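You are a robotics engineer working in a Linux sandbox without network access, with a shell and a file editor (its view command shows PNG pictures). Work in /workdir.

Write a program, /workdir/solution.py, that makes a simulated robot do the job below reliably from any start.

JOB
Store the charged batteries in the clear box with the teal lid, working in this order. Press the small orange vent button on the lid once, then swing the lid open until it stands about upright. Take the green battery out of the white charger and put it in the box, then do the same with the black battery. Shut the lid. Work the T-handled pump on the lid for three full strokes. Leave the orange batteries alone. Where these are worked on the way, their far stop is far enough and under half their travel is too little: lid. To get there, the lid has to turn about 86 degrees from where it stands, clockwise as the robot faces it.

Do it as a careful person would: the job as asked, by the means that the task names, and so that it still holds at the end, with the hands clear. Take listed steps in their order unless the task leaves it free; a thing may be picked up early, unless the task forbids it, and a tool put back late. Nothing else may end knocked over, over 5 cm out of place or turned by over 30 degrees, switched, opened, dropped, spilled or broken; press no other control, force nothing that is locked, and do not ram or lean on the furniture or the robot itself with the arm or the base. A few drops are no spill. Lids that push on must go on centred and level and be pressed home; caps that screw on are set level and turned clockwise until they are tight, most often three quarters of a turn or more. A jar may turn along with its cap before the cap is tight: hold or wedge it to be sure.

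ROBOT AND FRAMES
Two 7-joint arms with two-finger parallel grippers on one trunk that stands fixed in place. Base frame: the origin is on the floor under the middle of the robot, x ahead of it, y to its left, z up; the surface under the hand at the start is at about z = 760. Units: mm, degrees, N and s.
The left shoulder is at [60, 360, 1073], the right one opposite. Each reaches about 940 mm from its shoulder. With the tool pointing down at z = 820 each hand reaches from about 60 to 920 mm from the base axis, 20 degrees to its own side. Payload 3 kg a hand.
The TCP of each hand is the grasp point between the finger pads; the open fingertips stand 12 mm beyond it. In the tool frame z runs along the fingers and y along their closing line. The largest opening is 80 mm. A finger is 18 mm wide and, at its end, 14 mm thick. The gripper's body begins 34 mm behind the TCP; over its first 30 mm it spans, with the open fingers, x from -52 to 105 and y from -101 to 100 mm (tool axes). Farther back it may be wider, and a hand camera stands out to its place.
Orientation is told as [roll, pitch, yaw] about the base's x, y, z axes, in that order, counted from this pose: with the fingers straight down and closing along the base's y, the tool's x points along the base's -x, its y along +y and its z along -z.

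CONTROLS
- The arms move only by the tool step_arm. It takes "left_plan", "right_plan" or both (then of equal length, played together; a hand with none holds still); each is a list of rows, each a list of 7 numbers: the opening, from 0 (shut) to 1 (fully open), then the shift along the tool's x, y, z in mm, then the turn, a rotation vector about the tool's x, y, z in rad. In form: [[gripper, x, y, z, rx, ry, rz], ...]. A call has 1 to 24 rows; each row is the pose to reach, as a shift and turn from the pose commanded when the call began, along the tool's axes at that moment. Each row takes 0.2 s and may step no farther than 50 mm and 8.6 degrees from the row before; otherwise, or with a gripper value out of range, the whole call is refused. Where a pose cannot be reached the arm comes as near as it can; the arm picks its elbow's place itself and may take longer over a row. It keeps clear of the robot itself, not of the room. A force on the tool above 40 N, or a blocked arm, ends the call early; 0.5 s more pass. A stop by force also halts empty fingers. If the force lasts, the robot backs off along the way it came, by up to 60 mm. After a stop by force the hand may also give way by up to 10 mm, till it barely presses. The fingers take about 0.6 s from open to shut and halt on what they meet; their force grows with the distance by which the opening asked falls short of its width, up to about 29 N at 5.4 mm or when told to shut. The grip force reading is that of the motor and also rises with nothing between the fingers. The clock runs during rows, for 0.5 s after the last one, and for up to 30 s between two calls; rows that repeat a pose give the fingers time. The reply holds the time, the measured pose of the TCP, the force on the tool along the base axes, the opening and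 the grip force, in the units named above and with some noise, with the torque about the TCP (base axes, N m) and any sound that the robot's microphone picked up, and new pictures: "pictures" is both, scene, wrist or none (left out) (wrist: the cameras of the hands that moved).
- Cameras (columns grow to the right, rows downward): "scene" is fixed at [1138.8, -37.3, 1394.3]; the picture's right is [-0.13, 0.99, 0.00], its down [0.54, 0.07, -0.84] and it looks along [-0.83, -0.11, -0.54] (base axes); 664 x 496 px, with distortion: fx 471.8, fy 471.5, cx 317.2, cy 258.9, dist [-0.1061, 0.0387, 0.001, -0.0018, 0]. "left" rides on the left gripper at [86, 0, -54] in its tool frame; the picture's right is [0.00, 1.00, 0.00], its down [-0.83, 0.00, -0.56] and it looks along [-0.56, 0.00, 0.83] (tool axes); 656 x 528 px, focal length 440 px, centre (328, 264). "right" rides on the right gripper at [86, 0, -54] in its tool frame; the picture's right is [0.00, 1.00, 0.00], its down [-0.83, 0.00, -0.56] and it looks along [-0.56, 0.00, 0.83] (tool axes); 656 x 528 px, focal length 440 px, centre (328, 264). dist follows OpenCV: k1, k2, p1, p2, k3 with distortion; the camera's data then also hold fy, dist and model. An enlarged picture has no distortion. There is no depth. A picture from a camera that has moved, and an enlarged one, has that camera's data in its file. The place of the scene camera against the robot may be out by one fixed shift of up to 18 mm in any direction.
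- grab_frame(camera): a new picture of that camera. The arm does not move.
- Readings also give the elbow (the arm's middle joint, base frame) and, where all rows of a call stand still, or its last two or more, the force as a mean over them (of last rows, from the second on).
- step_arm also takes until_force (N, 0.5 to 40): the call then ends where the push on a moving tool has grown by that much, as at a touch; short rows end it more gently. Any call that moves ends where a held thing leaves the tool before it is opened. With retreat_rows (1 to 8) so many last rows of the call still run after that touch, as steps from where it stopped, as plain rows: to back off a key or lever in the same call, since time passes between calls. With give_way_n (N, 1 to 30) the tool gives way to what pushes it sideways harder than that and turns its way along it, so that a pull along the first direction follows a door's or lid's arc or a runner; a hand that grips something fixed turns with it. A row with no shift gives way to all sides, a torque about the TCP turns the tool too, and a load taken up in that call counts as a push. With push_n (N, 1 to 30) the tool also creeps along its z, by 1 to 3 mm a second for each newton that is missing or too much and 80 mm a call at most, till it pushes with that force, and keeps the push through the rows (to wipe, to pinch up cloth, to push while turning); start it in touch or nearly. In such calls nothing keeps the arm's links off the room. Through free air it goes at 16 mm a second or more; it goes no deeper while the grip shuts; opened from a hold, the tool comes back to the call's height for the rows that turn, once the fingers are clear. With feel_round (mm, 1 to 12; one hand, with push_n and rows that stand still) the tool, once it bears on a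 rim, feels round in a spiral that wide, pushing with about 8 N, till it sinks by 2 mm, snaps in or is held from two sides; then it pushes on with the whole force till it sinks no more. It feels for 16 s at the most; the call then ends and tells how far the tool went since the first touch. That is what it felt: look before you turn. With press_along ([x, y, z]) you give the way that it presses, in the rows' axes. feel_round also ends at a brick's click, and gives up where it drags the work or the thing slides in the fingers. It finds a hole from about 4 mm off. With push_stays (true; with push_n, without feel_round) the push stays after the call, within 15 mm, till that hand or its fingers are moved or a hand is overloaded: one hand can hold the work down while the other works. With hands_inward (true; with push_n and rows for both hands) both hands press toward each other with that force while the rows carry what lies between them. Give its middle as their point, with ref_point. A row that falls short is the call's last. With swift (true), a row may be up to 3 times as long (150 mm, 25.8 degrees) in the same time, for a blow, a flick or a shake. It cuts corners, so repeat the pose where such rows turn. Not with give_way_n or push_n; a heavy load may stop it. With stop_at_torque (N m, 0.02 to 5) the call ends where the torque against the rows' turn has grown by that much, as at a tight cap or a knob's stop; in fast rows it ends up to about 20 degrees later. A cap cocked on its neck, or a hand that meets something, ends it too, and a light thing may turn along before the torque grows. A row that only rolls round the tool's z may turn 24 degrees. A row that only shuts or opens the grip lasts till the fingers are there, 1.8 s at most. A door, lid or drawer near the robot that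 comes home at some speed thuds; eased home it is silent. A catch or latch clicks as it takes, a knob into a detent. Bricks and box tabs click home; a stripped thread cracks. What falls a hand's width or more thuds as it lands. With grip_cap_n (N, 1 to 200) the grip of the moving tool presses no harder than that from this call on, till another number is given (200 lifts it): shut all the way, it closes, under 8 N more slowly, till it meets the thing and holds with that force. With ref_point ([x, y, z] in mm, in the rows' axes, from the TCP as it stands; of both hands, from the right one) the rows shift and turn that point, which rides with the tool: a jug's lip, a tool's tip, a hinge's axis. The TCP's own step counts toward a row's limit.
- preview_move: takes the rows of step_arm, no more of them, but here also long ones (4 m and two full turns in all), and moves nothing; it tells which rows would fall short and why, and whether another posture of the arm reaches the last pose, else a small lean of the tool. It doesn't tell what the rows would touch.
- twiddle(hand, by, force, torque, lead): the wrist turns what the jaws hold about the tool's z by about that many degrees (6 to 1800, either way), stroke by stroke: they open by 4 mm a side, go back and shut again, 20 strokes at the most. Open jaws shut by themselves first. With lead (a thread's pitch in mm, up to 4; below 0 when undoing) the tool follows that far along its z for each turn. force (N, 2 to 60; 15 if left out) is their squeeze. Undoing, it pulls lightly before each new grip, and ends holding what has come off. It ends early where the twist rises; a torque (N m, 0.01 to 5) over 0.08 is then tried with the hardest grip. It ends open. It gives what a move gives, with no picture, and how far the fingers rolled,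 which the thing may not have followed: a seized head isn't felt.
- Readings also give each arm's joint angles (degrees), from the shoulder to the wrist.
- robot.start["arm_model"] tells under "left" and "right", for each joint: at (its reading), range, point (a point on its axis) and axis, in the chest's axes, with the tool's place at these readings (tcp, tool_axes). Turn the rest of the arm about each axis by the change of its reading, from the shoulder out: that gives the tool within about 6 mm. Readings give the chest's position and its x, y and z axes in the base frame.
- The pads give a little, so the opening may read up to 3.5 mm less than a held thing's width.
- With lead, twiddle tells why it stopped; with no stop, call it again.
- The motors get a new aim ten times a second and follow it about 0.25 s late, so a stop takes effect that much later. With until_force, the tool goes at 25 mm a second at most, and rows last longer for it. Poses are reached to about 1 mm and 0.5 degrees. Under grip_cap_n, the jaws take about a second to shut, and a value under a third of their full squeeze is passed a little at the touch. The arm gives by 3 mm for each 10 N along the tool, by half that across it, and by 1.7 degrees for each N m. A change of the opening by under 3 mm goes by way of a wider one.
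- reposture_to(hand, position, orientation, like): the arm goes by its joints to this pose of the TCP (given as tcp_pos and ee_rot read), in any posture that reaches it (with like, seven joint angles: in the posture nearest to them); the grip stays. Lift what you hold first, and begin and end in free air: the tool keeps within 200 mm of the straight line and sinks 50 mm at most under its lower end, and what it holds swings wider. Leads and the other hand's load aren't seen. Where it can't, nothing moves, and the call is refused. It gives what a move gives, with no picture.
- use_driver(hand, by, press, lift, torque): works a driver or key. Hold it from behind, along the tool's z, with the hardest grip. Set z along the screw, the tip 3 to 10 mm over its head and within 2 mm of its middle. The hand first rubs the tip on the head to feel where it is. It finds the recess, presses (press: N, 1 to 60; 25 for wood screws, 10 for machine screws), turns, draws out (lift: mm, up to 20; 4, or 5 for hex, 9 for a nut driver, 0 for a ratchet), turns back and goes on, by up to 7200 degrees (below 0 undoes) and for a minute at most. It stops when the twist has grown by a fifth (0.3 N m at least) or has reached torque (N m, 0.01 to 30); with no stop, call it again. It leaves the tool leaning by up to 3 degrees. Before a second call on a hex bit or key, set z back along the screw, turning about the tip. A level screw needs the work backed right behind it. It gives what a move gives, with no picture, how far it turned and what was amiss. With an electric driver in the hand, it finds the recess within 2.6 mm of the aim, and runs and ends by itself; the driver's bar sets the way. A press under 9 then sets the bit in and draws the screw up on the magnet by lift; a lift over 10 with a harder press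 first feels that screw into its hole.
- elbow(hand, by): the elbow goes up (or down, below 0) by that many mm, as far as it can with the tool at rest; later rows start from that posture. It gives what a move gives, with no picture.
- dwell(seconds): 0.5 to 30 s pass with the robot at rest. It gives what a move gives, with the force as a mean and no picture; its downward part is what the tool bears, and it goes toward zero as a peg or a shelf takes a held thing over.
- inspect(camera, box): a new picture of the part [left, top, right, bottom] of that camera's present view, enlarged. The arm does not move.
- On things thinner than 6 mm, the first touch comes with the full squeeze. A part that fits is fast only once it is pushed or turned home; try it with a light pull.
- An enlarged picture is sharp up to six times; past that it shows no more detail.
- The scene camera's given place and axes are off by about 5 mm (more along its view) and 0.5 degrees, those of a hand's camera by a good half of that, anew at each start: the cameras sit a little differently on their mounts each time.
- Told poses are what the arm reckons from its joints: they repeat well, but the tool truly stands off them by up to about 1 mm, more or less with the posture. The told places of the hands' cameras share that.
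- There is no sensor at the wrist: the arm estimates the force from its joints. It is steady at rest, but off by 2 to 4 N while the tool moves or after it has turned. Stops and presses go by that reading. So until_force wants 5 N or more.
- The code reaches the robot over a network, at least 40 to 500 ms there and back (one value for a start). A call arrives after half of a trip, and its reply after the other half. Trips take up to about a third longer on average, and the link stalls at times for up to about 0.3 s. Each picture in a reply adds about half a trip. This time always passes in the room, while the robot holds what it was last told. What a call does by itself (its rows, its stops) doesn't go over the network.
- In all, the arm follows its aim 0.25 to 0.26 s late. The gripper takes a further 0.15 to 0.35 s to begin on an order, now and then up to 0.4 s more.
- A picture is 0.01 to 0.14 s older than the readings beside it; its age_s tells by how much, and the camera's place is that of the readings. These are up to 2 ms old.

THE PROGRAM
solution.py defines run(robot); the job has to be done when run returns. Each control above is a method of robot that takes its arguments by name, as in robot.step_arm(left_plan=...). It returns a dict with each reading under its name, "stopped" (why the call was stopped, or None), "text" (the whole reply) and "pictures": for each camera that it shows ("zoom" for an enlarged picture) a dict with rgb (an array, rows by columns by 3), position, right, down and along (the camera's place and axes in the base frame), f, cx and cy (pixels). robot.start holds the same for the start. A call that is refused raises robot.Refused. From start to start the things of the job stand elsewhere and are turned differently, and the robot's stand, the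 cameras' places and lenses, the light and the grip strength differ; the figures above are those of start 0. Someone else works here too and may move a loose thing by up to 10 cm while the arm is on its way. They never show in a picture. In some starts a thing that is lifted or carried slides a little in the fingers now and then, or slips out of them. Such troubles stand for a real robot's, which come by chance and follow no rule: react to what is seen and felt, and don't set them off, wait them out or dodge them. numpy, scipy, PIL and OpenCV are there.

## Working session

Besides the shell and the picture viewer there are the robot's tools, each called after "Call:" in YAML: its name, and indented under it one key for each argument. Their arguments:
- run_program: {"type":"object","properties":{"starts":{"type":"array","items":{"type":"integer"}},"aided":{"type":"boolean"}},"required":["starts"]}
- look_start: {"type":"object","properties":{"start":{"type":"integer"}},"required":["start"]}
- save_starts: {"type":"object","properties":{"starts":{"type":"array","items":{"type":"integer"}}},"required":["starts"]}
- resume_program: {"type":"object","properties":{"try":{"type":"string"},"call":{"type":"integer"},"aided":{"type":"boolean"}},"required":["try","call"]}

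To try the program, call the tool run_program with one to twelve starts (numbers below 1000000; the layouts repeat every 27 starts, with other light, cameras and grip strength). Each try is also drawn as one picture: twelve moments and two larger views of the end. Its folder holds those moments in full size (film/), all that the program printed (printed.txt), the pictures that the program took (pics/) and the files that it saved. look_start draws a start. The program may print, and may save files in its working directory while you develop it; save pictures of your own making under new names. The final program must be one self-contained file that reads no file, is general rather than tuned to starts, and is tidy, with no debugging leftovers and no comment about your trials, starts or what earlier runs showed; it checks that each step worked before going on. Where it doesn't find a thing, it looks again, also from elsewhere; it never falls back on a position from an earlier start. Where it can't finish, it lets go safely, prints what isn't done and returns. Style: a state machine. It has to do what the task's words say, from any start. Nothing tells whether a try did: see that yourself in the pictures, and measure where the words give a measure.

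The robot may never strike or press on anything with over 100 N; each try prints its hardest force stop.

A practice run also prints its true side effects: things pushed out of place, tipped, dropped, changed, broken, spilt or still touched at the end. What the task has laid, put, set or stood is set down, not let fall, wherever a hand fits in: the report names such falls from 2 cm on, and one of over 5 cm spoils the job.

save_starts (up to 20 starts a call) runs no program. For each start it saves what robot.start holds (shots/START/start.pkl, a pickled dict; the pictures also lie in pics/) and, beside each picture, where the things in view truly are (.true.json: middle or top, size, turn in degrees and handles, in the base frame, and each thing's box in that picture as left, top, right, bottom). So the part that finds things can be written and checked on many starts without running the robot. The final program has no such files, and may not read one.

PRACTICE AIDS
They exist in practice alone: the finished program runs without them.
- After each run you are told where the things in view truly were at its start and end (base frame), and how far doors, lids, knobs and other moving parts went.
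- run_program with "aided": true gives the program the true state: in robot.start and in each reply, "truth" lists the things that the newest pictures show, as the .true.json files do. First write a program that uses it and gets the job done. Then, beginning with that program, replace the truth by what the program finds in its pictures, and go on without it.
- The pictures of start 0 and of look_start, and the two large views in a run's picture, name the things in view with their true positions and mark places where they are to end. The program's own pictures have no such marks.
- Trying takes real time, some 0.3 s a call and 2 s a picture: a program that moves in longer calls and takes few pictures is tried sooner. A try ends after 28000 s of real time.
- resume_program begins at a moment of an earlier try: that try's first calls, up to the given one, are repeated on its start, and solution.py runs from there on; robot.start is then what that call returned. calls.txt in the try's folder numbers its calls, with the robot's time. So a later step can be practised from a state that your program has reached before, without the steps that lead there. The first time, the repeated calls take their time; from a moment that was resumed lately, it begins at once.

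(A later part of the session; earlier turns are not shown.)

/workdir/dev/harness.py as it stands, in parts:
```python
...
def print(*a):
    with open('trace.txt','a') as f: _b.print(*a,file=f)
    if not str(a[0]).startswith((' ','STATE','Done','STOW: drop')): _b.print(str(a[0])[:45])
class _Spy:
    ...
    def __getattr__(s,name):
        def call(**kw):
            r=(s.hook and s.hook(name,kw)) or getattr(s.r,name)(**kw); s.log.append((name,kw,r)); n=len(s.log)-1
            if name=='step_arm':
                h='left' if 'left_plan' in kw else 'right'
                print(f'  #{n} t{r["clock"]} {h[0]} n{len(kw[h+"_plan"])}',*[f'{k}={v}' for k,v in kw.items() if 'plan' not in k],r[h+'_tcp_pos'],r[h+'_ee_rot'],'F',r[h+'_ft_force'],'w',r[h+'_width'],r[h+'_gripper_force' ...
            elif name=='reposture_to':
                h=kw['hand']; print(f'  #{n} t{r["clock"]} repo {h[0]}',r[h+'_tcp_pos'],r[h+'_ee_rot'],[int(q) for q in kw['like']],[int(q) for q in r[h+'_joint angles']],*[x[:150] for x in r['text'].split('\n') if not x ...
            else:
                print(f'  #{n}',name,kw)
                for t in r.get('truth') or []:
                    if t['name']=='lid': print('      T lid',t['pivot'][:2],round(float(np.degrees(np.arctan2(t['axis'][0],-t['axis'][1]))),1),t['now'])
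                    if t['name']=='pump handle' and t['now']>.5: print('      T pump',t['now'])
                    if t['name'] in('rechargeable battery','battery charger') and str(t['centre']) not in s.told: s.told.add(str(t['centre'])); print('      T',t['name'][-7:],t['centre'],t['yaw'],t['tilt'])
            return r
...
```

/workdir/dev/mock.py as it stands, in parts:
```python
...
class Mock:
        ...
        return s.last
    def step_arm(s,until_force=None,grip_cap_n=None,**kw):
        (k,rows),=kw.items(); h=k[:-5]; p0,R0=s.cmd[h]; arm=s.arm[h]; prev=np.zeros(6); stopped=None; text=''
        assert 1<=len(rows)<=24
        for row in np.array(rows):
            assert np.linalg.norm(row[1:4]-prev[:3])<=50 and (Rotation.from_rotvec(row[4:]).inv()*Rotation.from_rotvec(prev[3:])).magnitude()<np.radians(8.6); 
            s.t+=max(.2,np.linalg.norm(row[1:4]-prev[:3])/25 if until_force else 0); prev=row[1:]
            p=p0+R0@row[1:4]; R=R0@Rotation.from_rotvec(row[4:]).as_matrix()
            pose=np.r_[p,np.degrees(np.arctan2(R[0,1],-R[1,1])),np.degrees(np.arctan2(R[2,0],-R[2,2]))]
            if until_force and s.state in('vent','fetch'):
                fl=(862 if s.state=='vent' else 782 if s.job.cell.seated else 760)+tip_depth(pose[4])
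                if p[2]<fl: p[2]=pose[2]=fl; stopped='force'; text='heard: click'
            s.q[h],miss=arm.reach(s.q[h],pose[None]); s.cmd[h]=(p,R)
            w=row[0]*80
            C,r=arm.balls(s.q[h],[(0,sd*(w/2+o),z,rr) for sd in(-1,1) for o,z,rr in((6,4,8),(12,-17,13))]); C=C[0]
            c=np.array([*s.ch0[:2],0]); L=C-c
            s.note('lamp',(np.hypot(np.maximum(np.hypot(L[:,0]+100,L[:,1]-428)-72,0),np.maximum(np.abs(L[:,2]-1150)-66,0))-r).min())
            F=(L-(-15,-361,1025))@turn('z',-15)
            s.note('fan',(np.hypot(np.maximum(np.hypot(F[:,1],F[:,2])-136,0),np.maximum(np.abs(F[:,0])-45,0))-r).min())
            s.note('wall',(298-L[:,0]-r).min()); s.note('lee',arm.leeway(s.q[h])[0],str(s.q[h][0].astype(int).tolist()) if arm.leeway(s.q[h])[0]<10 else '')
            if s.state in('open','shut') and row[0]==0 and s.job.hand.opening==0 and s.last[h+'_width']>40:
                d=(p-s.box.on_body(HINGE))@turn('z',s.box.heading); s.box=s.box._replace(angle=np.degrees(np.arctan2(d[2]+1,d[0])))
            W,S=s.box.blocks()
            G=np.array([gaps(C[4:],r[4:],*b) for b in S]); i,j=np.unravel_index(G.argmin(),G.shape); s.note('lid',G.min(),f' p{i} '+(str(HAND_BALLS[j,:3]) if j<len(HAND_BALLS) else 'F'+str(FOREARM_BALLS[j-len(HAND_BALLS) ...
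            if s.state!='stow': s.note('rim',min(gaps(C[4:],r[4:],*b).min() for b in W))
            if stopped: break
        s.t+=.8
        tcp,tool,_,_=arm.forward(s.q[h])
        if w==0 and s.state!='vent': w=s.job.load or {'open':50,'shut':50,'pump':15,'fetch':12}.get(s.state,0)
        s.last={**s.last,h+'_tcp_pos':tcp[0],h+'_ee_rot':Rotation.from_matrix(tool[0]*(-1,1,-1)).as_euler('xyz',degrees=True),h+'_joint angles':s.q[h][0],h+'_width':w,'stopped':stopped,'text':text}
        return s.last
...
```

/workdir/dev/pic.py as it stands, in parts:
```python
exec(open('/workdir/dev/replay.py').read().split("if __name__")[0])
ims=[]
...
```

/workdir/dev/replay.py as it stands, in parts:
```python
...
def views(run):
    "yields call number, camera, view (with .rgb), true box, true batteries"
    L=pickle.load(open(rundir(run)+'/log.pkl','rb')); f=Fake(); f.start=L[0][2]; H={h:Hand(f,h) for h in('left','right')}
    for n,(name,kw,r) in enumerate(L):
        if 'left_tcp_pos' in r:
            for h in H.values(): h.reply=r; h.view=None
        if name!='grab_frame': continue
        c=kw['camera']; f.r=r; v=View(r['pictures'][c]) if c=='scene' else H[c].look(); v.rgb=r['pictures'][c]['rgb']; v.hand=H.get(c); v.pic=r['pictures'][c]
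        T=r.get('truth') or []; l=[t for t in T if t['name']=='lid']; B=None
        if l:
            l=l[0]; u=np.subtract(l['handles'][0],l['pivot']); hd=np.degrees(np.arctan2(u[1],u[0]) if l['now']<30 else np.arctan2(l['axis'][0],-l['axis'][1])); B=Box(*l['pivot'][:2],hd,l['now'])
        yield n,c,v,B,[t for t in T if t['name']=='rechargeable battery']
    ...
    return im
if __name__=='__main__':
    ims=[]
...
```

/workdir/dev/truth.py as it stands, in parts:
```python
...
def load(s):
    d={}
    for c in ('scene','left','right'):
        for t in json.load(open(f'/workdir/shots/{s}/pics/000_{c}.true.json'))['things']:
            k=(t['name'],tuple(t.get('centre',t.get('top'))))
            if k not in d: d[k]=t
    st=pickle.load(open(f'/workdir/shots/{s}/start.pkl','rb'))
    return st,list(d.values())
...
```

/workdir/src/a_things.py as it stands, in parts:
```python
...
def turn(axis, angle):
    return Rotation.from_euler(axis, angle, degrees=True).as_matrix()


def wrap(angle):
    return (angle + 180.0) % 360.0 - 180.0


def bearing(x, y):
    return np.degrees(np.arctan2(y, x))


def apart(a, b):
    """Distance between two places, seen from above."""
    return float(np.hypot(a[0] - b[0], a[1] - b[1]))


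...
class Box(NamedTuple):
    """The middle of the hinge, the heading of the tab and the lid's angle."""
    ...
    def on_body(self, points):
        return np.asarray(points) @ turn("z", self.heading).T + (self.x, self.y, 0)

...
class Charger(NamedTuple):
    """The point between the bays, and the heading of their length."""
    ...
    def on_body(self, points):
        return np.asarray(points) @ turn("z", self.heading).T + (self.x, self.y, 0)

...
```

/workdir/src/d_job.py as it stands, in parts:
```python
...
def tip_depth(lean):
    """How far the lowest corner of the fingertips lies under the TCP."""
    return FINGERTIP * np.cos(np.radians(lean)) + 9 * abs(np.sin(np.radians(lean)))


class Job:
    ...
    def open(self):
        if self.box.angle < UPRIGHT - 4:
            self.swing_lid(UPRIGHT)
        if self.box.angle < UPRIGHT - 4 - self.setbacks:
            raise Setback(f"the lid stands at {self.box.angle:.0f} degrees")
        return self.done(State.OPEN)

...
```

Call:
run_program:
  starts: [0,2,3,5,7,8,11,14,15,18]
  aided: true

```text
start 0: the program ran to its end; ended at 207 s after 71 calls; force stops 0; side effects: none; picture: runs/011_start0/film.png
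truly, at the start (base frame, mm): vent key middle [466.0, -35.0, 862.0], slid to -0.0 (shut 0.0, open 2.0); lid middle [519.0, -62.0, 857.0], turned to -0.0 degrees (shut 0.0, open 90.0); rechargeable battery middle [690.0, -58.0, 786.0], turned -90.0 degrees; vacuum box top [520.0, -65.0, 764.0], turned -166.0 degrees; rechargeable battery middle [690.0, -102.0, 786.0], turned -90.0 degrees; pump handle middle [522.0, -75.0, 932.0], slid to -0.0 (shut 0.0, open 40.0); desk fan vanes middle [675.0, -441.0, 1025.0], turned to 0.0 degrees (shut 0.0, open 180.0); desk fan middle [715.0, -451.0, 959.0], turned -105.0 degrees; desk fan speed dial middle [647.0, -433.0, 807.0], turned to 0.0 degrees (shut 0.0, open 120.0)
truly, at the end (base frame, mm): vent key middle [499.0, -165.0, 979.0], slid to -0.0 (shut 0.0, open 2.0); lid middle [541.0, -149.0, 940.0], turned to 88.9 degrees (shut 0.0, open 90.0); rechargeable battery middle [615.0, -54.0, 767.0], turned 165.0 degrees; vacuum box top [520.0, -67.0, 764.0], turned -166.0 degrees; rechargeable battery middle [690.0, -103.0, 786.0], turned -90.0 degrees; pump handle middle [560.0, -222.0, 928.0], slid to -0.0 (shut 0.0, open 40.0); desk fan vanes middle [675.0, -441.0, 1025.0], turned to 0.0 degrees (shut 0.0, open 180.0)
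truly, parts that move: vent key slides from 0 (shut) to 2 (open) mm: -0 at the start, -0 to 1.5 on the way, -0 at the end; lid turns from 0 (shut) to 90 (open) degrees: -0 at the start, -0 to 88.9 on the way, 88.9 at the end; pump handle slides from 0 (shut) to 40 (open) mm: -0 at the start, -0 to -0 on the way, -0 at the end; desk fan vanes turns from 0 (shut) to 180 (open) degrees: 0 at the start, 0 to 0 on the way, 0 at the end; desk fan speed dial turns from 0 (shut) to 120 (open) degrees: 0 at the start, 0 to 0 on the way, 0 at the end; spring contact slides from 0 (shut) to 2 (open) mm: 1.5 at the start, -0 to 1.6 on the way, 1.5 at the end
FETCH: the fingers did not get hold of the ba
FETCH: there is no clear way to the place
FETCH: there is no clear way to the place
FETCH: there is no clear way to the place
FETCH: there is no clear way to the place
FETCH: there is no clear way to the place
FETCH: there is no clear way to the place
FETCH: there is no clear way to the place
FETCH: there is no clear way to the place
FETCH: there is no clear way to the place
Not done: put the green battery in the box; p

start 2: the program ran to its end; ended at 161 s after 50 calls; force stops 1, the hardest at 40 N; side effects: none; picture: runs/011_start2/film.png
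truly, at the start (base frame, mm): vent key middle [445.0, 72.0, 862.0], slid to -0.0 (shut 0.0, open 2.0); lid middle [475.0, 20.0, 857.0], turned to -0.0 degrees (shut 0.0, open 90.0); rechargeable battery middle [690.0, -158.0, 786.0], turned -90.0 degrees; rechargeable battery middle [690.0, -202.0, 786.0], turned -90.0 degrees; pump handle middle [471.0, 8.0, 932.0], slid to -0.0 (shut 0.0, open 40.0); desk fan vanes middle [675.0, -541.0, 1025.0], turned to 0.0 degrees (shut 0.0, open 180.0)
truly, at the end (base frame, mm): vent key middle [402.0, -55.0, 979.0], slid to -0.0 (shut 0.0, open 2.0); lid middle [446.0, -65.0, 940.0], turned to 88.9 degrees (shut 0.0, open 90.0); rechargeable battery middle [511.0, -103.0, 767.0], turned 111.0 degrees; vacuum box top [473.0, 15.0, 764.0], turned 161.0 degrees; rechargeable battery middle [690.0, -202.0, 786.0], turned -90.0 degrees; pump handle middle [422.0, -136.0, 929.0], slid to -0.0 (shut 0.0, open 40.0); desk fan vanes middle [675.0, -541.0, 1025.0], turned to 0.0 degrees (shut 0.0, open 180.0)
truly, parts that move: vent key slides from 0 (shut) to 2 (open) mm: -0 at the start, -0 to 1.5 on the way, -0 at the end; lid turns from 0 (shut) to 90 (open) degrees: -0 at the start, -0 to 88.9 on the way, 88.9 at the end; pump handle slides from 0 (shut) to 40 (open) mm: -0 at the start, -0 to -0 on the way, -0 at the end; desk fan vanes turns from 0 (shut) to 180 (open) degrees: 0 at the start, 0 to 0 on the way, 0 at the end; desk lamp switch slides from 0 (shut) to 2 (open) mm: -0 at the start, -0 to -0 on the way, -0 at the end; spring contact slides from 0 (shut) to 2 (open) mm: 1.5 at the start, -0 to 1.6 on the way, -0 at the end
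STOW: stopped in row 8 (right hand): the forc
FETCH: there is no clear way to the place
FETCH: there is no clear way to the place
FETCH: there is no clear way to the place
FETCH: there is no clear way to the place
FETCH: there is no clear way to the place
FETCH: there is no clear way to the place
FETCH: there is no clear way to the place
FETCH: there is no clear way to the place
FETCH: there is no clear way to the place
Not done: put the green battery in the box; p

start 3: the program ran to its end; ended at 736 s after 287 calls; force stops 1, the hardest at 40 N; side effects: none; picture: runs/011_start3/film.png
truly, at the start (base frame, mm): vent key middle [512.0, 121.0, 862.0], slid to -0.0 (shut 0.0, open 2.0); lid middle [459.0, 147.0, 857.0], turned to -0.0 degrees (shut 0.0, open 90.0); rechargeable battery middle [690.0, 42.0, 786.0], turned -90.0 degrees; rechargeable battery middle [690.0, -2.0, 786.0], turned -90.0 degrees; pump handle middle [455.0, 160.0, 932.0], slid to -0.0 (shut 0.0, open 40.0); desk lamp middle [701.0, 470.0, 988.0], turned -80.0 degrees; desk fan vanes middle [675.0, -341.0, 1025.0], turned to 0.0 degrees (shut 0.0, open 180.0); vacuum box middle [456.0, 157.0, 804.0], turned 15.0 degrees
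truly, at the end (base frame, mm): rechargeable battery middle [707.0, 20.0, 781.0], turned -2.0 degrees; desk fan vanes middle [675.0, -341.0, 1025.0], turned to 0.0 degrees (shut 0.0, open 180.0)
truly, parts that move: vent key slides from 0 (shut) to 2 (open) mm: -0 at the start, -0 to 1.7 on the way, -0 at the end; lid turns from 0 (shut) to 90 (open) degrees: -0 at the start, -0 to 89.6 on the way, 89.6 at the end; pump handle slides from 0 (shut) to 40 (open) mm: -0 at the start, -0 to -0 on the way, -0 at the end; desk fan vanes turns from 0 (shut) to 180 (open) degrees: 0 at the start, 0 to 0 on the way, 0 at the end; right desk drawer slides from 0 (shut) to 355 (open) mm: 0 at the start, 0 to 0 on the way, 0 at the end; desk lamp switch slides from 0 (shut) to 2 (open) mm: -0 at the start, -0 to -0 on the way, -0 at the end; desk fan speed dial turns from 0 (shut) to 120 (open) degrees: 0 at the start, 0 to 0 on the way, 0 at the end; spring contact slides from 0 (shut) to 2 (open) mm: 1.5 at the start, -0 to 1.6 on the way, -0 at the end
FETCH: the fingers did not get hold of the ba
FETCH: the fingers did not get hold of the ba
FETCH: the battery has left the fingers
FETCH: the battery has left the fingers
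FETCH: the fingers did not get hold of the ba
FETCH: the fingers did not get hold of the ba
FETCH: the fingers did not get hold of the ba
FETCH: the fingers did not get hold of the ba
FETCH: the fingers did not get hold of the ba
FETCH: the fingers did not get hold of the ba
FETCH: the fingers did not get hold of the ba
Not done: put the black battery in the box; s

start 5: the program ran to its end; ended at 843 s after 329 calls; force stops 1, the hardest at 40 N; side effects: none; picture: runs/011_start5/film.png
truly, at the start (base frame, mm): vent key middle [553.0, 19.0, 862.0], slid to -0.0 (shut 0.0, open 2.0); lid middle [529.0, -35.0, 857.0], turned to -0.0 degrees (shut 0.0, open 90.0); rechargeable battery middle [740.0, -108.0, 786.0], turned -90.0 degrees; rechargeable battery middle [740.0, -152.0, 786.0], turned -90.0 degrees; pump handle middle [516.0, -39.0, 932.0], slid to -0.0 (shut 0.0, open 40.0); desk fan vanes middle [724.0, -491.0, 1025.0], turned to 0.0 degrees (shut 0.0, open 180.0); desk lamp middle [751.0, 320.0, 988.0], turned -80.0 degrees; rechargeable battery middle [540.0, -280.0, 767.0], turned -90.0 degrees
truly, at the end (base frame, mm): vent key middle [548.0, 21.0, 862.0], slid to -0.0 (shut 0.0, open 2.0); lid middle [524.0, -33.0, 857.0], turned to -0.0 degrees (shut 0.0, open 90.0); rechargeable battery middle [510.0, -22.0, 771.0], turned -74.0 degrees; vacuum box top [521.0, -34.0, 764.0], turned 107.0 degrees; rechargeable battery middle [540.0, -44.0, 771.0], turned -165.0 degrees; pump handle middle [511.0, -37.0, 932.0], slid to -0.0 (shut 0.0, open 40.0); desk fan vanes middle [724.0, -491.0, 1025.0], turned to 0.0 degrees (shut 0.0, open 180.0)
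truly, parts that move: vent key slides from 0 (shut) to 2 (open) mm: -0 at the start, -0 to 1.6 on the way, -0 at the end; lid turns from 0 (shut) to 90 (open) degrees: -0 at the start, -0 to 88.4 on the way, -0 at the end; pump handle slides from 0 (shut) to 40 (open) mm: -0 at the start, -0 to 39.6 on the way, -0 at the end; desk fan vanes turns from 0 (shut) to 180 (open) degrees: 0 at the start, 0 to 0 on the way, 0 at the end; left desk drawer slides from 0 (shut) to 355 (open) mm: 0 at the start, 0 to 0 on the way, 0 at the end; desk lamp switch slides from 0 (shut) to 2 (open) mm: -0 at the start, -0 to -0 on the way, -0 at the end; spring contact slides from 0 (shut) to 2 (open) mm: 1.5 at the start, -0 to 1.6 on the way, -0 at the end; desk fan speed dial turns from 0 (shut) to 120 (open) degrees: 0 at the start, 0 to 0 on the way, 0 at the end
FETCH: the fingers did not get hold of the ba
FETCH: the fingers did not get hold of the ba
FETCH: the fingers did not get hold of the ba
FETCH: the fingers did not get hold of the ba
FETCH: the fingers did not get hold of the ba
FETCH: the fingers did not get hold of the ba
FETCH: the fingers did not get hold of the ba
STOW: stopped in row 8 (right hand): the forc
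FETCH: the fingers did not get hold of the ba
FETCH: the fingers did not get hold of the ba
The job is done.

start 7: the program ran to its end; ended at 318 s after 111 calls; force stops 0; side effects: none; picture: runs/011_start7/film.png
truly, at the start (base frame, mm): vent key middle [654.0, -49.0, 862.0], slid to -0.0 (shut 0.0, open 2.0); lid middle [616.0, -4.0, 857.0], turned to -0.0 degrees (shut 0.0, open 90.0); rechargeable battery middle [840.0, -108.0, 786.0], turned -90.0 degrees; rechargeable battery middle [840.0, -152.0, 786.0], turned -90.0 degrees; pump handle middle [617.0, 9.0, 932.0], slid to -0.0 (shut 0.0, open 40.0); desk fan vanes middle [824.0, -491.0, 1025.0], turned to 0.0 degrees (shut 0.0, open 180.0); rechargeable battery middle [640.0, -280.0, 767.0], turned -90.0 degrees; rechargeable battery middle [640.0, -310.0, 767.0], turned -90.0 degrees; vacuum box middle [617.0, 6.0, 804.0], turned -8.0 degrees; desk lamp middle [851.0, 320.0, 988.0], turned -80.0 degrees; spring contact middle [814.0, -152.0, 783.0], slid to 1.5 (shut 0.0, open 2.0)
truly, at the end (base frame, mm): vent key middle [674.0, 84.0, 979.0], slid to -0.0 (shut 0.0, open 2.0); lid middle [629.0, 85.0, 940.0], turned to 89.5 degrees (shut 0.0, open 90.0); rechargeable battery middle [828.0, -133.0, 781.0], turned -132.0 degrees; vacuum box top [617.0, 1.0, 764.0], turned -8.0 degrees; rechargeable battery middle [843.0, -151.0, 785.0], turned -89.0 degrees; pump handle middle [639.0, 160.0, 928.0], slid to -0.0 (shut 0.0, open 40.0)
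truly, parts that move: vent key slides from 0 (shut) to 2 (open) mm: -0 at the start, -0 to 1.6 on the way, -0 at the end; lid turns from 0 (shut) to 90 (open) degrees: -0 at the start, -0 to 89.5 on the way, 89.5 at the end; pump handle slides from 0 (shut) to 40 (open) mm: -0 at the start, -0 to -0 on the way, -0 at the end; desk fan vanes turns from 0 (shut) to 180 (open) degrees: 0 at the start, 0 to 0 on the way, 0 at the end; spring contact slides from 0 (shut) to 2 (open) mm: 1.5 at the start, -0 to 1.6 on the way, -0 at the end; desk lamp switch slides from 0 (shut) to 2 (open) mm: -0 at the start, -0 to -0 on the way, -0 at the end; desk fan speed dial turns from 0 (shut) to 120 (open) degrees: 0 at the start, 0 to 0 on the way, 0 at the end
FETCH: the fingers did not get hold of the ba
FETCH: the fingers did not get hold of the ba
FETCH: the fingers did not get hold of the ba
FETCH: the fingers did not get hold of the ba
FETCH: the fingers did not get hold of the ba
FETCH: the fingers did not get hold of the ba
FETCH: the fingers did not get hold of the ba
FETCH: the fingers did not get hold of the ba
FETCH: the fingers did not get hold of the ba
Not done: put the green battery in the box; p

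start 8: the program ran to its end; ended at 565 s after 212 calls; force stops 0; side effects: none; picture: runs/011_start8/film.png
truly, at the start (base frame, mm): vent key middle [495.0, 162.0, 862.0], slid to -0.0 (shut 0.0, open 2.0); lid middle [465.0, 110.0, 857.0], turned to -0.0 degrees (shut 0.0, open 90.0); rechargeable battery middle [690.0, -58.0, 786.0], turned -90.0 degrees; rechargeable battery middle [690.0, -102.0, 786.0], turned -90.0 degrees; pump handle middle [452.0, 108.0, 932.0], slid to -0.0 (shut 0.0, open 40.0); desk fan vanes middle [674.0, -441.0, 1025.0], turned to 0.0 degrees (shut 0.0, open 180.0); desk lamp middle [701.0, 370.0, 988.0], turned -80.0 degrees
truly, at the end (base frame, mm): lid middle [376.0, 96.0, 940.0], turned to 89.7 degrees (shut 0.0, open 90.0); rechargeable battery middle [438.0, 125.0, 771.0], turned 90.0 degrees; vacuum box top [460.0, 110.0, 764.0], turned 100.0 degrees; rechargeable battery middle [572.0, 89.0, 785.0], turned 9.0 degrees; pump handle middle [302.0, 83.0, 927.0], slid to -0.0 (shut 0.0, open 40.0); desk fan vanes middle [674.0, -441.0, 1025.0], turned to 0.0 degrees (shut 0.0, open 180.0)
truly, parts that move: vent key slides from 0 (shut) to 2 (open) mm: -0 at the start, -0 to 1.8 on the way, -0 at the end; lid turns from 0 (shut) to 90 (open) degrees: -0 at the start, -0 to 89.7 on the way, 89.7 at the end; pump handle slides from 0 (shut) to 40 (open) mm: -0 at the start, -0 to -0 on the way, -0 at the end; desk fan vanes turns from 0 (shut) to 180 (open) degrees: 0 at the start, 0 to 0 on the way, 0 at the end; desk lamp switch slides from 0 (shut) to 2 (open) mm: -0 at the start, -0 to -0 on the way, -0 at the end; spring contact slides from 0 (shut) to 2 (open) mm: 1.5 at the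 start, -0 to 1.6 on the way, -0 at the end
STOW: stopped in row 14 (left hand): the held
FETCH: the fingers did not get hold of the ba
FETCH: the fingers did not get hold of the ba
FETCH: the fingers did not get hold of the ba
FETCH: the fingers did not get hold of the ba
FETCH: the fingers did not get hold of the ba
FETCH: the fingers did not get hold of the ba
FETCH: the fingers did not get hold of the ba
FETCH: the fingers did not get hold of the ba
FETCH: the fingers did not get hold of the ba
Not done: put the black battery in the box; s

start 11: the program ran to its end; ended at 782 s after 277 calls; force stops 0; side effects: none; picture: runs/011_start11/film.png
truly, at the start (base frame, mm): vent key middle [470.0, 202.0, 862.0], slid to -0.0 (shut 0.0, open 2.0); lid middle [504.0, 153.0, 857.0], turned to -0.0 degrees (shut 0.0, open 90.0); rechargeable battery middle [740.0, -58.0, 786.0], turned -90.0 degrees; rechargeable battery middle [740.0, -102.0, 786.0], turned -90.0 degrees; pump handle middle [501.0, 140.0, 932.0], slid to -0.0 (shut 0.0, open 40.0); vacuum box middle [501.0, 143.0, 804.0], turned 166.0 degrees
truly, at the end (base frame, mm): vent key middle [470.0, 199.0, 862.0], slid to -0.0 (shut 0.0, open 2.0); lid middle [504.0, 150.0, 857.0], turned to 0.1 degrees (shut 0.0, open 90.0); pump handle middle [500.0, 137.0, 932.0], slid to -0.0 (shut 0.0, open 40.0); desk fan vanes middle [725.0, -441.0, 1025.0], turned to 0.0 degrees (shut 0.0, open 180.0)
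truly, parts that move: vent key slides from 0 (shut) to 2 (open) mm: -0 at the start, -0 to 1.7 on the way, -0 at the end; lid turns from 0 (shut) to 90 (open) degrees: -0 at the start, -0 to 89.9 on the way, 0.1 at the end; pump handle slides from 0 (shut) to 40 (open) mm: -0 at the start, -0 to 40 on the way, -0 at the end; desk fan vanes turns from 0 (shut) to 180 (open) degrees: 0 at the start, 0 to 0 on the way, 0 at the end; spring contact slides from 0 (shut) to 2 (open) mm: 1.5 at the start, -0 to 1.6 on the way, -0 at the end; desk lamp switch slides from 0 (shut) to 2 (open) mm: -0 at the start, -0 to -0 on the way, -0 at the end; desk fan speed dial turns from 0 (shut) to 120 (open) degrees: 0 at the start, 0 to 0 on the way, 0 at the end
STOW: stopped in row 7 (left hand): the arm w
STOW: it found no way there; nothing moved
FETCH: stopped in row 13 (left hand): the arm
FETCH: stopped in row 17 (left hand): the arm
FETCH: stopped in row 17 (left hand): the arm
FETCH: the fingers did not get hold of the ba
FETCH: the fingers did not get hold of the ba
STOW: the right hand fell short of its aim
The job is done.

start 14: the program ran to its end; ended at 781 s after 304 calls; force stops 0; side effects: none; picture: runs/011_start14/film.png
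truly, at the start (base frame, mm): vent key middle [481.0, 26.0, 862.0], slid to -0.0 (shut 0.0, open 2.0); lid middle [431.0, -5.0, 857.0], turned to -0.0 degrees (shut 0.0, open 90.0); rechargeable battery middle [640.0, -8.0, 786.0], turned -90.0 degrees; vacuum box top [428.0, -4.0, 764.0], turned 73.0 degrees; rechargeable battery middle [640.0, -52.0, 786.0], turned -90.0 degrees; pump handle middle [418.0, -1.0, 932.0], slid to -0.0 (shut 0.0, open 40.0); desk fan vanes middle [624.0, -391.0, 1025.0], turned to 0.0 degrees (shut 0.0, open 180.0); charging pad plug middle [888.0, 190.0, 940.0], turned -90.0 degrees; desk fan middle [665.0, -401.0, 959.0], turned -105.0 degrees; desk lamp middle [651.0, 420.0, 988.0], turned -80.0 degrees
truly, at the end (base frame, mm): vent key middle [480.0, 23.0, 862.0], slid to -0.0 (shut 0.0, open 2.0); lid middle [429.0, -7.0, 857.0], turned to -0.0 degrees (shut 0.0, open 90.0); rechargeable battery middle [424.0, 9.0, 771.0], turned 162.0 degrees; vacuum box top [426.0, -6.0, 764.0], turned 71.0 degrees; rechargeable battery middle [402.0, 61.0, 771.0], turned -105.0 degrees; pump handle middle [416.0, -3.0, 932.0], slid to -0.0 (shut 0.0, open 40.0); desk fan vanes middle [624.0, -391.0, 1025.0], turned to 0.0 degrees (shut 0.0, open 180.0)
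truly, parts that move: vent key slides from 0 (shut) to 2 (open) mm: -0 at the start, -0 to 1.8 on the way, -0 at the end; lid turns from 0 (shut) to 90 (open) degrees: -0 at the start, -0 to 89.3 on the way, -0 at the end; pump handle slides from 0 (shut) to 40 (open) mm: -0 at the start, -0 to 38.9 on the way, -0 at the end; desk fan vanes turns from 0 (shut) to 180 (open) degrees: 0 at the start, 0 to 0 on the way, 0 at the end; left desk drawer slides from 0 (shut) to 355 (open) mm: 0 at the start, 0 to 0 on the way, 0 at the end; spring contact slides from 0 (shut) to 2 (open) mm: 1.5 at the start, -0 to 1.6 on the way, -0 at the end; desk lamp switch slides from 0 (shut) to 2 (open) mm: -0 at the start, -0 to -0 on the way, -0 at the end
FETCH: the fingers did not get hold of the ba
FETCH: the fingers did not get hold of the ba
FETCH: the fingers did not get hold of the ba
FETCH: the fingers did not get hold of the ba
FETCH: the fingers did not get hold of the ba
FETCH: stopped in row 7 (right hand): the hel
STOW: stopped in row 15 (right hand): the hel
FETCH: stopped in row 7 (right hand): the hel
STOW: stopped in row 15 (right hand): the hel
The job is done.

start 15: the program ran to its end; ended at 370 s after 136 calls; force stops 1, the hardest at 40 N; side effects: none; picture: runs/011_start15/film.png
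truly, at the start (base frame, mm): vent key middle [649.0, -14.0, 862.0], slid to -0.0 (shut 0.0, open 2.0); lid middle [603.0, 24.0, 857.0], turned to -0.0 degrees (shut 0.0, open 90.0); rechargeable battery middle [840.0, -58.0, 786.0], turned -90.0 degrees; rechargeable battery middle [840.0, -102.0, 786.0], turned -90.0 degrees; pump handle middle [603.0, 37.0, 932.0], slid to -0.0 (shut 0.0, open 40.0); desk fan vanes middle [824.0, -441.0, 1025.0], turned to 0.0 degrees (shut 0.0, open 180.0)
truly, at the end (base frame, mm): vent key middle [646.0, 118.0, 979.0], slid to -0.0 (shut 0.0, open 2.0); lid middle [601.0, 112.0, 940.0], turned to 88.8 degrees (shut 0.0, open 90.0); rechargeable battery middle [616.0, -10.0, 771.0], turned 94.0 degrees; vacuum box top [602.0, 29.0, 764.0], turned 1.0 degrees; rechargeable battery middle [713.0, 82.0, 767.0], turned 1.0 degrees; pump handle middle [601.0, 188.0, 929.0], slid to -0.0 (shut 0.0, open 40.0)
truly, parts that move: vent key slides from 0 (shut) to 2 (open) mm: -0 at the start, -0 to 1.6 on the way, -0 at the end; lid turns from 0 (shut) to 90 (open) degrees: -0 at the start, -0 to 88.8 on the way, 88.8 at the end; pump handle slides from 0 (shut) to 40 (open) mm: -0 at the start, -0 to -0 on the way, -0 at the end; desk fan vanes turns from 0 (shut) to 180 (open) degrees: 0 at the start, 0 to 0 on the way, 0 at the end; left desk drawer slides from 0 (shut) to 355 (open) mm: 0 at the start, 0 to 0 on the way, 0 at the end; desk fan speed dial turns from 0 (shut) to 120 (open) degrees: 0 at the start, 0 to 0 on the way, 0 at the end; spring contact slides from 0 (shut) to 2 (open) mm: 1.5 at the start, -0 to 1.6 on the way, -0 at the end
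FETCH: the fingers did not get hold of the ba
FETCH: the fingers did not get hold of the ba
STOW: stopped in row 8 (right hand): the forc
FETCH: there is no clear way to the place
FETCH: there is no clear way to the place
FETCH: there is no clear way to the place
FETCH: there is no clear way to the place
FETCH: there is no clear way to the place
FETCH: there is no clear way to the place
FETCH: there is no clear way to the place
FETCH: there is no clear way to the place
FETCH: there is no clear way to the place
Not done: put the black battery in the box; s

start 18: the program ran to its end; ended at 340 s after 134 calls; force stops 0; side effects: none; picture: runs/011_start18/film.png
truly, at the start (base frame, mm): vent key middle [474.0, 73.0, 862.0], slid to -0.0 (shut 0.0, open 2.0); lid middle [513.0, 28.0, 857.0], turned to -0.0 degrees (shut 0.0, open 90.0); rechargeable battery middle [740.0, -58.0, 786.0], turned -90.0 degrees; vacuum box top [513.0, 25.0, 764.0], turned 172.0 degrees; rechargeable battery middle [740.0, -102.0, 786.0], turned -90.0 degrees; pump handle middle [512.0, 15.0, 932.0], slid to -0.0 (shut 0.0, open 40.0); desk fan vanes middle [725.0, -441.0, 1025.0], turned to 0.0 degrees (shut 0.0, open 180.0); rechargeable battery middle [540.0, -260.0, 767.0], turned -90.0 degrees; rechargeable battery middle [540.0, -230.0, 767.0], turned -90.0 degrees; desk lamp middle [751.0, 370.0, 988.0], turned -80.0 degrees
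truly, at the end (base frame, mm): vent key middle [454.0, -59.0, 979.0], slid to -0.0 (shut 0.0, open 2.0); lid middle [499.0, -61.0, 940.0], turned to 88.4 degrees (shut 0.0, open 90.0); rechargeable battery middle [617.0, 39.0, 767.0], turned -161.0 degrees; vacuum box top [511.0, 22.0, 764.0], turned 172.0 degrees; rechargeable battery middle [740.0, -102.0, 786.0], turned -90.0 degrees; pump handle middle [489.0, -136.0, 929.0], slid to -0.0 (shut 0.0, open 40.0); desk fan vanes middle [725.0, -441.0, 1025.0], turned to 0.0 degrees (shut 0.0, open 180.0)
truly, parts that move: vent key slides from 0 (shut) to 2 (open) mm: -0 at the start, -0 to 1.6 on the way, -0 at the end; lid turns from 0 (shut) to 90 (open) degrees: -0 at the start, -0 to 88.4 on the way, 88.4 at the end; pump handle slides from 0 (shut) to 40 (open) mm: -0 at the start, -0 to -0 on the way, -0 at the end; desk fan vanes turns from 0 (shut) to 180 (open) degrees: 0 at the start, 0 to 0 on the way, 0 at the end; desk lamp switch slides from 0 (shut) to 2 (open) mm: -0 at the start, -0 to -0 on the way, -0 at the end; spring contact slides from 0 (shut) to 2 (open) mm: 1.5 at the start, -0 to 1.6 on the way, 1.5 at the end
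FETCH: the fingers did not get hold of the ba
FETCH: the fingers did not get hold of the ba
FETCH: the fingers did not get hold of the ba
FETCH: the fingers did not get hold of the ba
FETCH: the fingers did not get hold of the ba
FETCH: the fingers did not get hold of the ba
FETCH: the fingers did not get hold of the ba
FETCH: the fingers did not get hold of the ba
FETCH: the fingers did not get hold of the ba
Not done: put the green battery in the box; p
```

```bash
cd /workdir && cat > dev/ga.py <<'E'
"table of grasp attempts"
exec(open('/workdir/dev/replay.py').read().split("if __name__")[0])
import re
for run in sys.argv[1:]:
  for d in sorted(glob.glob(f'/workdir/runs/{int(run.split(".")[0]):03d}_start'+(run.split('.')[1] if '.' in run else '*'))):
    L=pickle.load(open(d+'/log.pkl','rb')); print('==',d[-11:]); T=[]; ch=None; box=None; last=None; out=''
    for n,(name,kw,r) in enumerate(L):
        if r.get('truth'):
            T=r['truth']
            for t in T:
                if t['name']=='battery charger': ch=Charger(*t['centre'][:2],t['yaw']+90)
                if t['name']=='lid': box=Box(*t['pivot'][:2],bearing(-t['axis'][1],t['axis'][0]),t['now'])
        if name!='step_arm': continue
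        h='left' if 'left_plan' in kw else 'right'
        if r['stopped'] and 'as was asked' not in r['stopped']: out+=f" <#{n} {re.sub(r'.*hand.: ','',r['stopped'])[:26]}>"
        if kw.get('until_force')!=6: continue
        p=np.array(r[h+'_tcp_pos']); R=Rotation.from_euler('xyz',r[h+'_ee_rot'],degrees=True).as_matrix()*(-1,1,-1); f=bearing(-R[1,1],R[0,1]); l=bearing(-R[2,2],R[2,0])
        b=min([t for t in T if t['name']=='rechargeable battery'],key=lambda t:apart(t['centre'],p),default=None)
        if b is None: out+=f' #{n} NOTHING'; continue
        c=np.array(b['centre']); e=(c-p)@turn('z',f); sk=wrap(2*(f-b['yaw']-90))/2
        ws=[]
        for x in L[n+1:n+6]:
            if x[0]!='step_arm' or x[1][h+'_plan'][0][0]>0: break
            ws.append(x[2][h+'_width'])
        if last is None or apart(last,c)>8:
            o=(c-ch.on_body((0,0,0)))@turn('z',ch.heading); q=(c-box.middle)@turn('z',box.heading)
            where=f'box{q[:2].round().astype(int)} h{wrap(2*(b["yaw"]+90-box.heading))/2:.0f}' if np.abs(q[:2]).max()<140 else ''
            out+=f"\n #{n} ch{o[:2].round().astype(int)} z{c[2]:.0f} h{wrap(2*(b['yaw']+90))/2:.0f} {where}:"
        last=c
        out+=f" [s{sk:.0f} l{l:.0f} e{e[0]:.0f},{e[1]:.0f} tip{p[2]-tip_depth(l):.0f} w{'/'.join(dict.fromkeys('%.0f'%w for w in ws[:3]))}]"
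    print(re.sub(r'(?<=\[) +| +(?= )','',out[1:]))
E
python3 dev/ga.py 11
```

```text
== /011_start0
 #25 ch[0 22] z786 h0 : [s0 l4 e0,2 tip782 w12]
 #42 ch[101 110] z767 h35 : [s-0 l15 e75,-20 tip760 w0] [s-25 l15 e-0,-0 tip760 w12]
== 011_start11
 #25 ch[1 22] z786 h0 : [s-0 l-16 e-1,-1 tip782 w12] <#34 the arm was blocked (forea>
 #56 ch[-97 96] z767 h46 : [s-0 l30 e1,0 tip760 w12]
 #77 ch[1 -22] z786 h0 : [s0 l-0 e1,0 tip782 w12]
 #97 ch[-186 92] z767 h-6 box[-117 -84] h-81: [s-25 l-30 e-5,-0 tip760 w13/12] <#118 the arm was blocked; the c> <#124 the arm was blocked; the c> <#130 the arm was blocked; the c>
 #140 ch[-188 343] z767 h43 box[124 -17] h-32: [s61 l30 e5,-0 tip775 w0] [s52 l-15 e0,-1 tip774 w0] [s90 l30 e-0,-0 tip760 w51]
 #183 ch[-132 313] z767 h33 box[111 -78] h-42: [s-0 l-15 e-5,0 tip760 w12]
 #204 ch[90 53] z767 h-33 : [s0 l30 e1,-1 tip760 w12]
 #233 ch[-28 81] z767 h-19 : [s-0 l15 e-0,1 tip760 w12]
== 011_start14
 #28 ch[0 22] z786 h0 : [s-0 l-12 e0,-1 tip782 w12]
 #45 ch[3 114] z767 h50 : [s-0 l0 e62,-16 tip760 w0] [s-90 l0 e0,-0 tip772 w49]
 #73 ch[-68 161] z779 h-79 : [s-89 l15 e-1,0 tip772 w50]
 #90 ch[-99 98] z767 h84 box[88 103] h-78: [s90 l-15 e-6,-0 tip760 w50]
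 #108 ch[0 -22] z786 h0 : [s-0 l-8 e1,-1 tip782 w12]
 #125 ch[-35 0] z781 h2 : [s0 l0 e1,-1 tip790 w] [s-25 l0 e1,1 tip790 w] [s-90 l15 e1,-0 tip778 w50]
 #159 ch[-11 -27] z789 h-62 : [s-1 l-0 e1,1 tip790 w] [s90 l-0 e1,-1 tip790 w] [s25 l0 e1,-0 tip782 w12]
 #194 ch[4 117] z767 h16 : [s0 l0 e1,1 tip760 w12]
 #211 ch[-78 1] z767 h-37 box[133 10] h-19: [s-0 l-0 e-0,-1 tip760 w12/0] <#214 the held thing left the to> [s0 l0 e1,-0 tip760 w12]
 #240 ch[7 1] z789 h-23 : [s0 l-0 e-1,2 tip785 w12] <#244 the held thing left the to>
 #254 ch[-13 119] z767 h-81 : [s25 l15 e3,-0 tip760 w12/0] <#257 the held thing left the to> [s-0 l15 e0,0 tip760 w12] <#273 the held thing left the to>
== 011_start15
 #27 ch[1 22] z786 h0 : [s-0 l16 e1,2 tip781 w12]
 #44 ch[-97 41] z767 h41 : [s90 l0 e1,-0 tip760 w50]
 #61 ch[-16 -3] z781 h-1 : [s-0 l15 e-0,1 tip790 w] [s-25 l15 e1,-1 tip789 w] [s90 l-15 e0,1 tip773 w50] <#83 the force on the tool pass>
 #100 ch[0 -21] z785 h-1 : [s0 l-8 e-2,-2 tip782 w12]
 #119 ch[-189 -6] z767 h-75 box[114 49] h14: [s-0 l15 e-1,0 tip760 w12]
== 011_start18
 #28 ch[1 22] z786 h0 : [s0 l8 e0,-1 tip782 w13]
 #47 ch[-132 46] z767 h-8 box[-41 -104] h-90: [s-0 l30 e5,0 tip760 w13]
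 #66 ch[-123 119] z767 h-71 box[33 -103] h27: [s-90 l15 e5,0 tip841 w] [s90 l15 e5,1 tip841 w] [s-90 l15 e5,0 tip841 w] [s90 l15 e5,-1 tip841 w] [s90 l15 e5,1 tip841 w] [s-90 l15 e5,-0 tip841 w] [s90 l15 e5,0 tip841 w] [s-90 l15 e5,0 tip841 w] [s90 l15 e5,-0 tip841 w]
== /011_start2
 #28 ch[1 22] z786 h0 : [s-0 l4 e-0,-0 tip782 w12] <#34 the force on the tool pass>
== /011_start3
 #31 ch[1 22] z786 h0 : [s-0 l-20 e0,-0 tip782 w12]
 #52 ch[-129 155] z767 h44 box[4 107] h-60: [s-25 l30 e-0,-0 tip760 w12]
 #72 ch[-36 -94] z767 h-72 : [s0 l-0 e-0,0 tip760 w12]
 #91 ch[-163 43] z767 h56 box[106 47] h-48: [s25 l30 e0,0 tip780 w0] [s90 l30 e5,-0 tip839 w] [s25 l30 e-0,-0 tip760 w12]
 #134 ch[0 -22] z786 h0 : [s0 l-4 e-0,-0 tip782 w12]
 #155 ch[-31 88] z767 h36 : [s0 l0 e-0,0 tip760 w12]
 #175 ch[8 1] z781 h3 : [s-0 l-0 e1,0 tip782 w12/0] [s-0 l0 e-0,0 tip782 w12/0] [s-66 l-0 e-1,0 tip787 w] [s-67 l15 e0,-0 tip778 w0] <#221 the force on the tool pass> [s-78 l0 e-0,-0 tip787 w] [s-26 l0 e-2,0 tip787 w] [s68 l-15 e-0,0 tip774 w68] [s54 l-0 e0,0 tip788 w] [s53 l15 e0,-0 tip787 w]
== /011_start5
 #32 ch[1 22] z786 h0 : [s-0 l4 e1,-1 tip783 w12]
 #51 ch[-132 159] z767 h43 box[101 37] h26: [s-25 l15 e-0,-1 tip760 w12]
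 #70 ch[-178 -17] z767 h-80 box[5 -118] h83: [s-4 l15 e-28,84 tip761 w0] [s25 l30 e0,-1 tip760 w12]
 #101 ch[74 15] z774 h-90 : [s0 l-0 e1,3 tip788 w] [s90 l-0 e0,1 tip761 w13] [s41 l0 e0,-1 tip788 w] [s80 l-0 e-3,5 tip781 w0]
 #138 ch[78 25] z767 h30 : [s-47 l15 e-12,13 tip774 w0] [s-90 l15 e0,0 tip775 w0] [s0 l15 e-0,-0 tip766 w12]
 #179 ch[0 -22] z785 h-1 : [s0 l0 e0,-0 tip783 w12]
 #197 ch[-9 -21] z789 h-43 : [s1 l0 e-2,-1 tip783 w12]
 #214 ch[-7 88] z767 h-11 : [s-0 l0 e1,0 tip761 w12] <#219 the force on the tool pass>
 #237 ch[3 3] z781 h-2 : [s0 l-0 e1,-1 tip783 w12]
 #255 ch[-124 99] z767 h-58 box[107 5] h-76: [s90 l15 e-0,-0 tip761 w50]
 #273 ch[17 -12] z789 h15 : [s-24 l-0 e-0,0 tip796 w] [s84 l-0 e0,1 tip783 w12] [s25 l-0 e-1,0 tip783 w12]
== /011_start7
 #26 ch[0 22] z786 h0 : [s-0 l-8 e-0,-0 tip782 w12]
 #43 ch[-15 -3] z781 h-31 : [s56 l-15 e1,-1 tip791 w] [s37 l-15 e-1,1 tip788 w] [s16 l15 e1,1 tip791 w] [s-6 l15 e1,-0 tip789 w] [s38 l-15 e0,-1 tip787 w] [s20 l15 e2,0 tip791 w] [s11 l15 e1,-0 tip789 w] [s33 l-15 e-1,-2 tip788 w] [s-4 l15 e1,-0 tip791 w]
== /011_start8
 #27 ch[1 22] z786 h0 : [s-0 l0 e1,2 tip782 w12]
 #44 ch[-125 104] z767 h-87 box[89 -103] h83: [s0 l30 e-0,-0 tip760 w13] <#48 the held thing left the to>
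 #57 ch[-106 76] z767 h54 box[103 -133] h44: [s25 l15 e-0,0 tip760 w13]
 #75 ch[-81 38] z767 h24 : [s0 l15 e-0,0 tip760 w13]
 #93 ch[0 -22] z786 h0 : [s0 l0 e1,-1 tip782 w12]
 #111 ch[-116 168] z785 h-80 box[108 -42] h-90: [s-90 l15 e0,0 tip763 w13] [s90 l15 e-0,-0 tip763 w13] [s-90 l15 e0,-0 tip763 w13] [s90 l15 e-0,0 tip763 w13] [s-90 l15 e1,-0 tip763 w13] [s90 l15 e-0,1 tip763 w13] [s90 l15 e-0,-0 tip763 w13] [s-90 l15 e-1,-0 tip763 w13] [s-90 l15 e1,0 tip763 w13]
```

```bash
cd /workdir && p(){ grep -B$3 -E "#$2 " runs/011_start$1/trace.txt | grep -vE "^ +T (batt|char)" | cut -c1-$4; echo; }; p 2 34 2 250; p 15 83 3 200; p 5 219 2 200; p 3 221 2 200; p 11 34 3 330; p 11 118 3 330; grep -A3 "no way there" runs/011_start11/trace.txt | cut -c1-200;  grep -B2 "fell short of" runs/011_start11/trace.txt | cut -c1-300
```

```text
  #32 t89.2 r n19 [650.1, -100.5, 952.9] [0.2, -5.7, 118.5] F [-4.4, 0.6, 0.6] w 12.4 30.3 [34, 24, -13, 103, 13, 54, -104]
  #33 t93.5 r n18 [611.7, -47.0, 904.0] [0.2, -15.3, -130.3] F [-4.1, -0.1, 1.3] w 12.4 30.0 [29, 33, 1, 93, -6, 67, -195]
  #34 t95.6 r n8 [611.4, -47.3, 814.6] [0.1, -15.2, -130.2] F [-4.9, -1.3, 2.0] w 12.4 29.8 [30, 41, 0, 93, -6, 59, -195] stops so far: 1, the hardest at 40 N stopped in row 8 (right hand): the force on the tool passed its limit at 40 N (the reading

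    best 0.5s right [717.2  49.8 905.  331.3 -15. ] top 1100
  #81 t211.8 r n17 [603.3, 26.0, 1100.0] [0.1, -15.2, 112.3] F [-0.2, -0.8, -1.3] w 49.7 30.6 [-7, 25, 47, 90, -4, 67, -74]
  #82 t215.9 r n17 [717.3, 49.9, 904.4] [0.2, -15.1, 151.2] F [-0.3, -1.2, -0.7] w 49.7 30.0 [16, 71, 37, 34, -22, 87, -115]
  #83 t218.1 r n8 [716.2, 48.5, 809.9] [0.4, -15.1, 151.2] F [-1.3, -0.5, -1.2] w 49.7 29.4 [16, 78, 35, 36, -22, 79, -117] stops so far: 1, the hardest at 40 N stopped in row 8 (right hand): the forc

    best 0.5s right [634.7  23.7 905.  279.3   0. ] top 953
  #218 t575.5 r n16 [635.5, 22.8, 904.8] [0.2, -0.2, 99.7] F [-1.1, -0.3, 0.8] w 12.4 41.4 [50, 37, -20, 92, 15, 53, -75]
  #219 t577.6 r n8 [635.3, 23.3, 811.0] [0.3, -0.2, 99.7] F [-0.8, -0.9, 2.0] w 12.4 41.1 [49, 46, -18, 91, 19, 45, -77] stops so far: 1, the hardest at 40 N stopped in row 8 (right hand): the force o

  #219 t550.5 l n1 [703.4, 21.9, 917.7] [0.1, 14.8, 26.1] F [1.5, -4.2, -0.9] w 79.6 0.1 [-119, -74, 102, 62, 77, 99, 26]
  #220 t556.9 l n19 until_force=6 [704.1, 21.9, 791.5] [0.2, 14.8, 26.2] F [-0.8, 0.3, 1.7] w 79.6 0.0 [-120, -83, 108, 62, 81, 89, 25] stopped in row 11 (left hand): the force on the tool changed by 
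  #221 t558.4 l n2 grip_cap_n=200 [706.9, 21.1, 802.9] [-0.4, 14.5, 25.7] F [-0.1, -0.3, -0.8] w 0.0 29.7 [-120, -82, 108, 62, 81, 90, 25] stops so far: 1, the hardest at 40 N stopped in row 2 (left h

  #31 t89.5 repo l [420.3, -0.0, 1269.5] [0.0, 0.1, 0.3] [-29, -20, 60, 98, 18, 92, 30] [-26, -19, 59, 98, 16, 92, 32]
  #32 t93.8 l n18 [682.8, 54.5, 1009.6] [0.0, -2.4, -14.9] F [1.5, -0.2, -2.4] w 12.2 29.3 [-15, 39, 54, 88, -35, 67, 30]
  #33 t98.0 l n18 [683.0, 54.4, 904.6] [0.1, -15.0, -97.7] F [1.5, 1.6, -1.9] w 12.2 29.2 [-27, 59, 65, 93, -46, 56, -50]
  #34 t100.0 l n8 [684.2, 54.0, 829.9] [0.3, -14.9, -98.3] F [3.2, 0.7, -1.5] w 12.2 28.7 [-24, 65, 59, 92, -50, 51, -50] the left forearm leant on something, up to 20 N stops so far: 1 stopped in row 7 (left hand): the arm was blocked (forearm on something outside); the comm

  #115 t311.0 repo r [420.1, -460.6, 1270.0] [0.0, 0.0, 0.3] [8, -33, -16, 120, -9, 92, -5] [7, -33, -16, 120, -8, 92, -6] stops so far: 1
  #116 t314.0 repo l [419.8, -0.9, 1270.3] [0.3, -0.1, 0.2] [-29, -20, 60, 98, 18, 92, 30] [-27, -19, 60, 97, 16, 92, 32] stops so far: 1
  #117 t317.3 l n13 [467.1, 82.3, 1100.2] [-0.2, 17.1, 59.5] F [-2.6, -4.0, -0.7] w 79.6 0.0 [-36, -21, 58, 125, 36, 73, 66] stops so far: 1
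  #118 t320.5 l n13 [543.7, 253.0, 939.7] [0.1, 30.1, 103.9] F [-2.4, -3.4, 0.9] w 79.6 0.0 [-50, 1, 57, 141, 48, 36, 71] the left wrist leant on something, up to 42 N stops so far: 2 stopped in row 13 (left hand): the arm was blocked; the commanded pose is now the measured

STOW: it found no way there; nothing moved
STATE recover
STATE locate
  #39 grab_frame {'camera': 'left'}
  #211 t599.8 r n24 [705.0, 80.3, 905.2] [0.0, 0.1, -1.4] F [0.5, 4.0, 2.0] w 12.2 28.8 [48, 58, -26, 56, 23, 69, 26] stops so far: 4
  #212 t602.0 r n8 [706.7, 84.3, 811.6] [0.8, -0.5, -1.4] F [-2.2, 3.0, 0.5] w 12.2 28.6 [48, 67, -25, 55, 27, 62, 25] the right forearm leant on something, up to 38 N hardest press of base, trunk or arm so far: 38 N stops so far: 4
STOW: the right hand fell short of its aim
```

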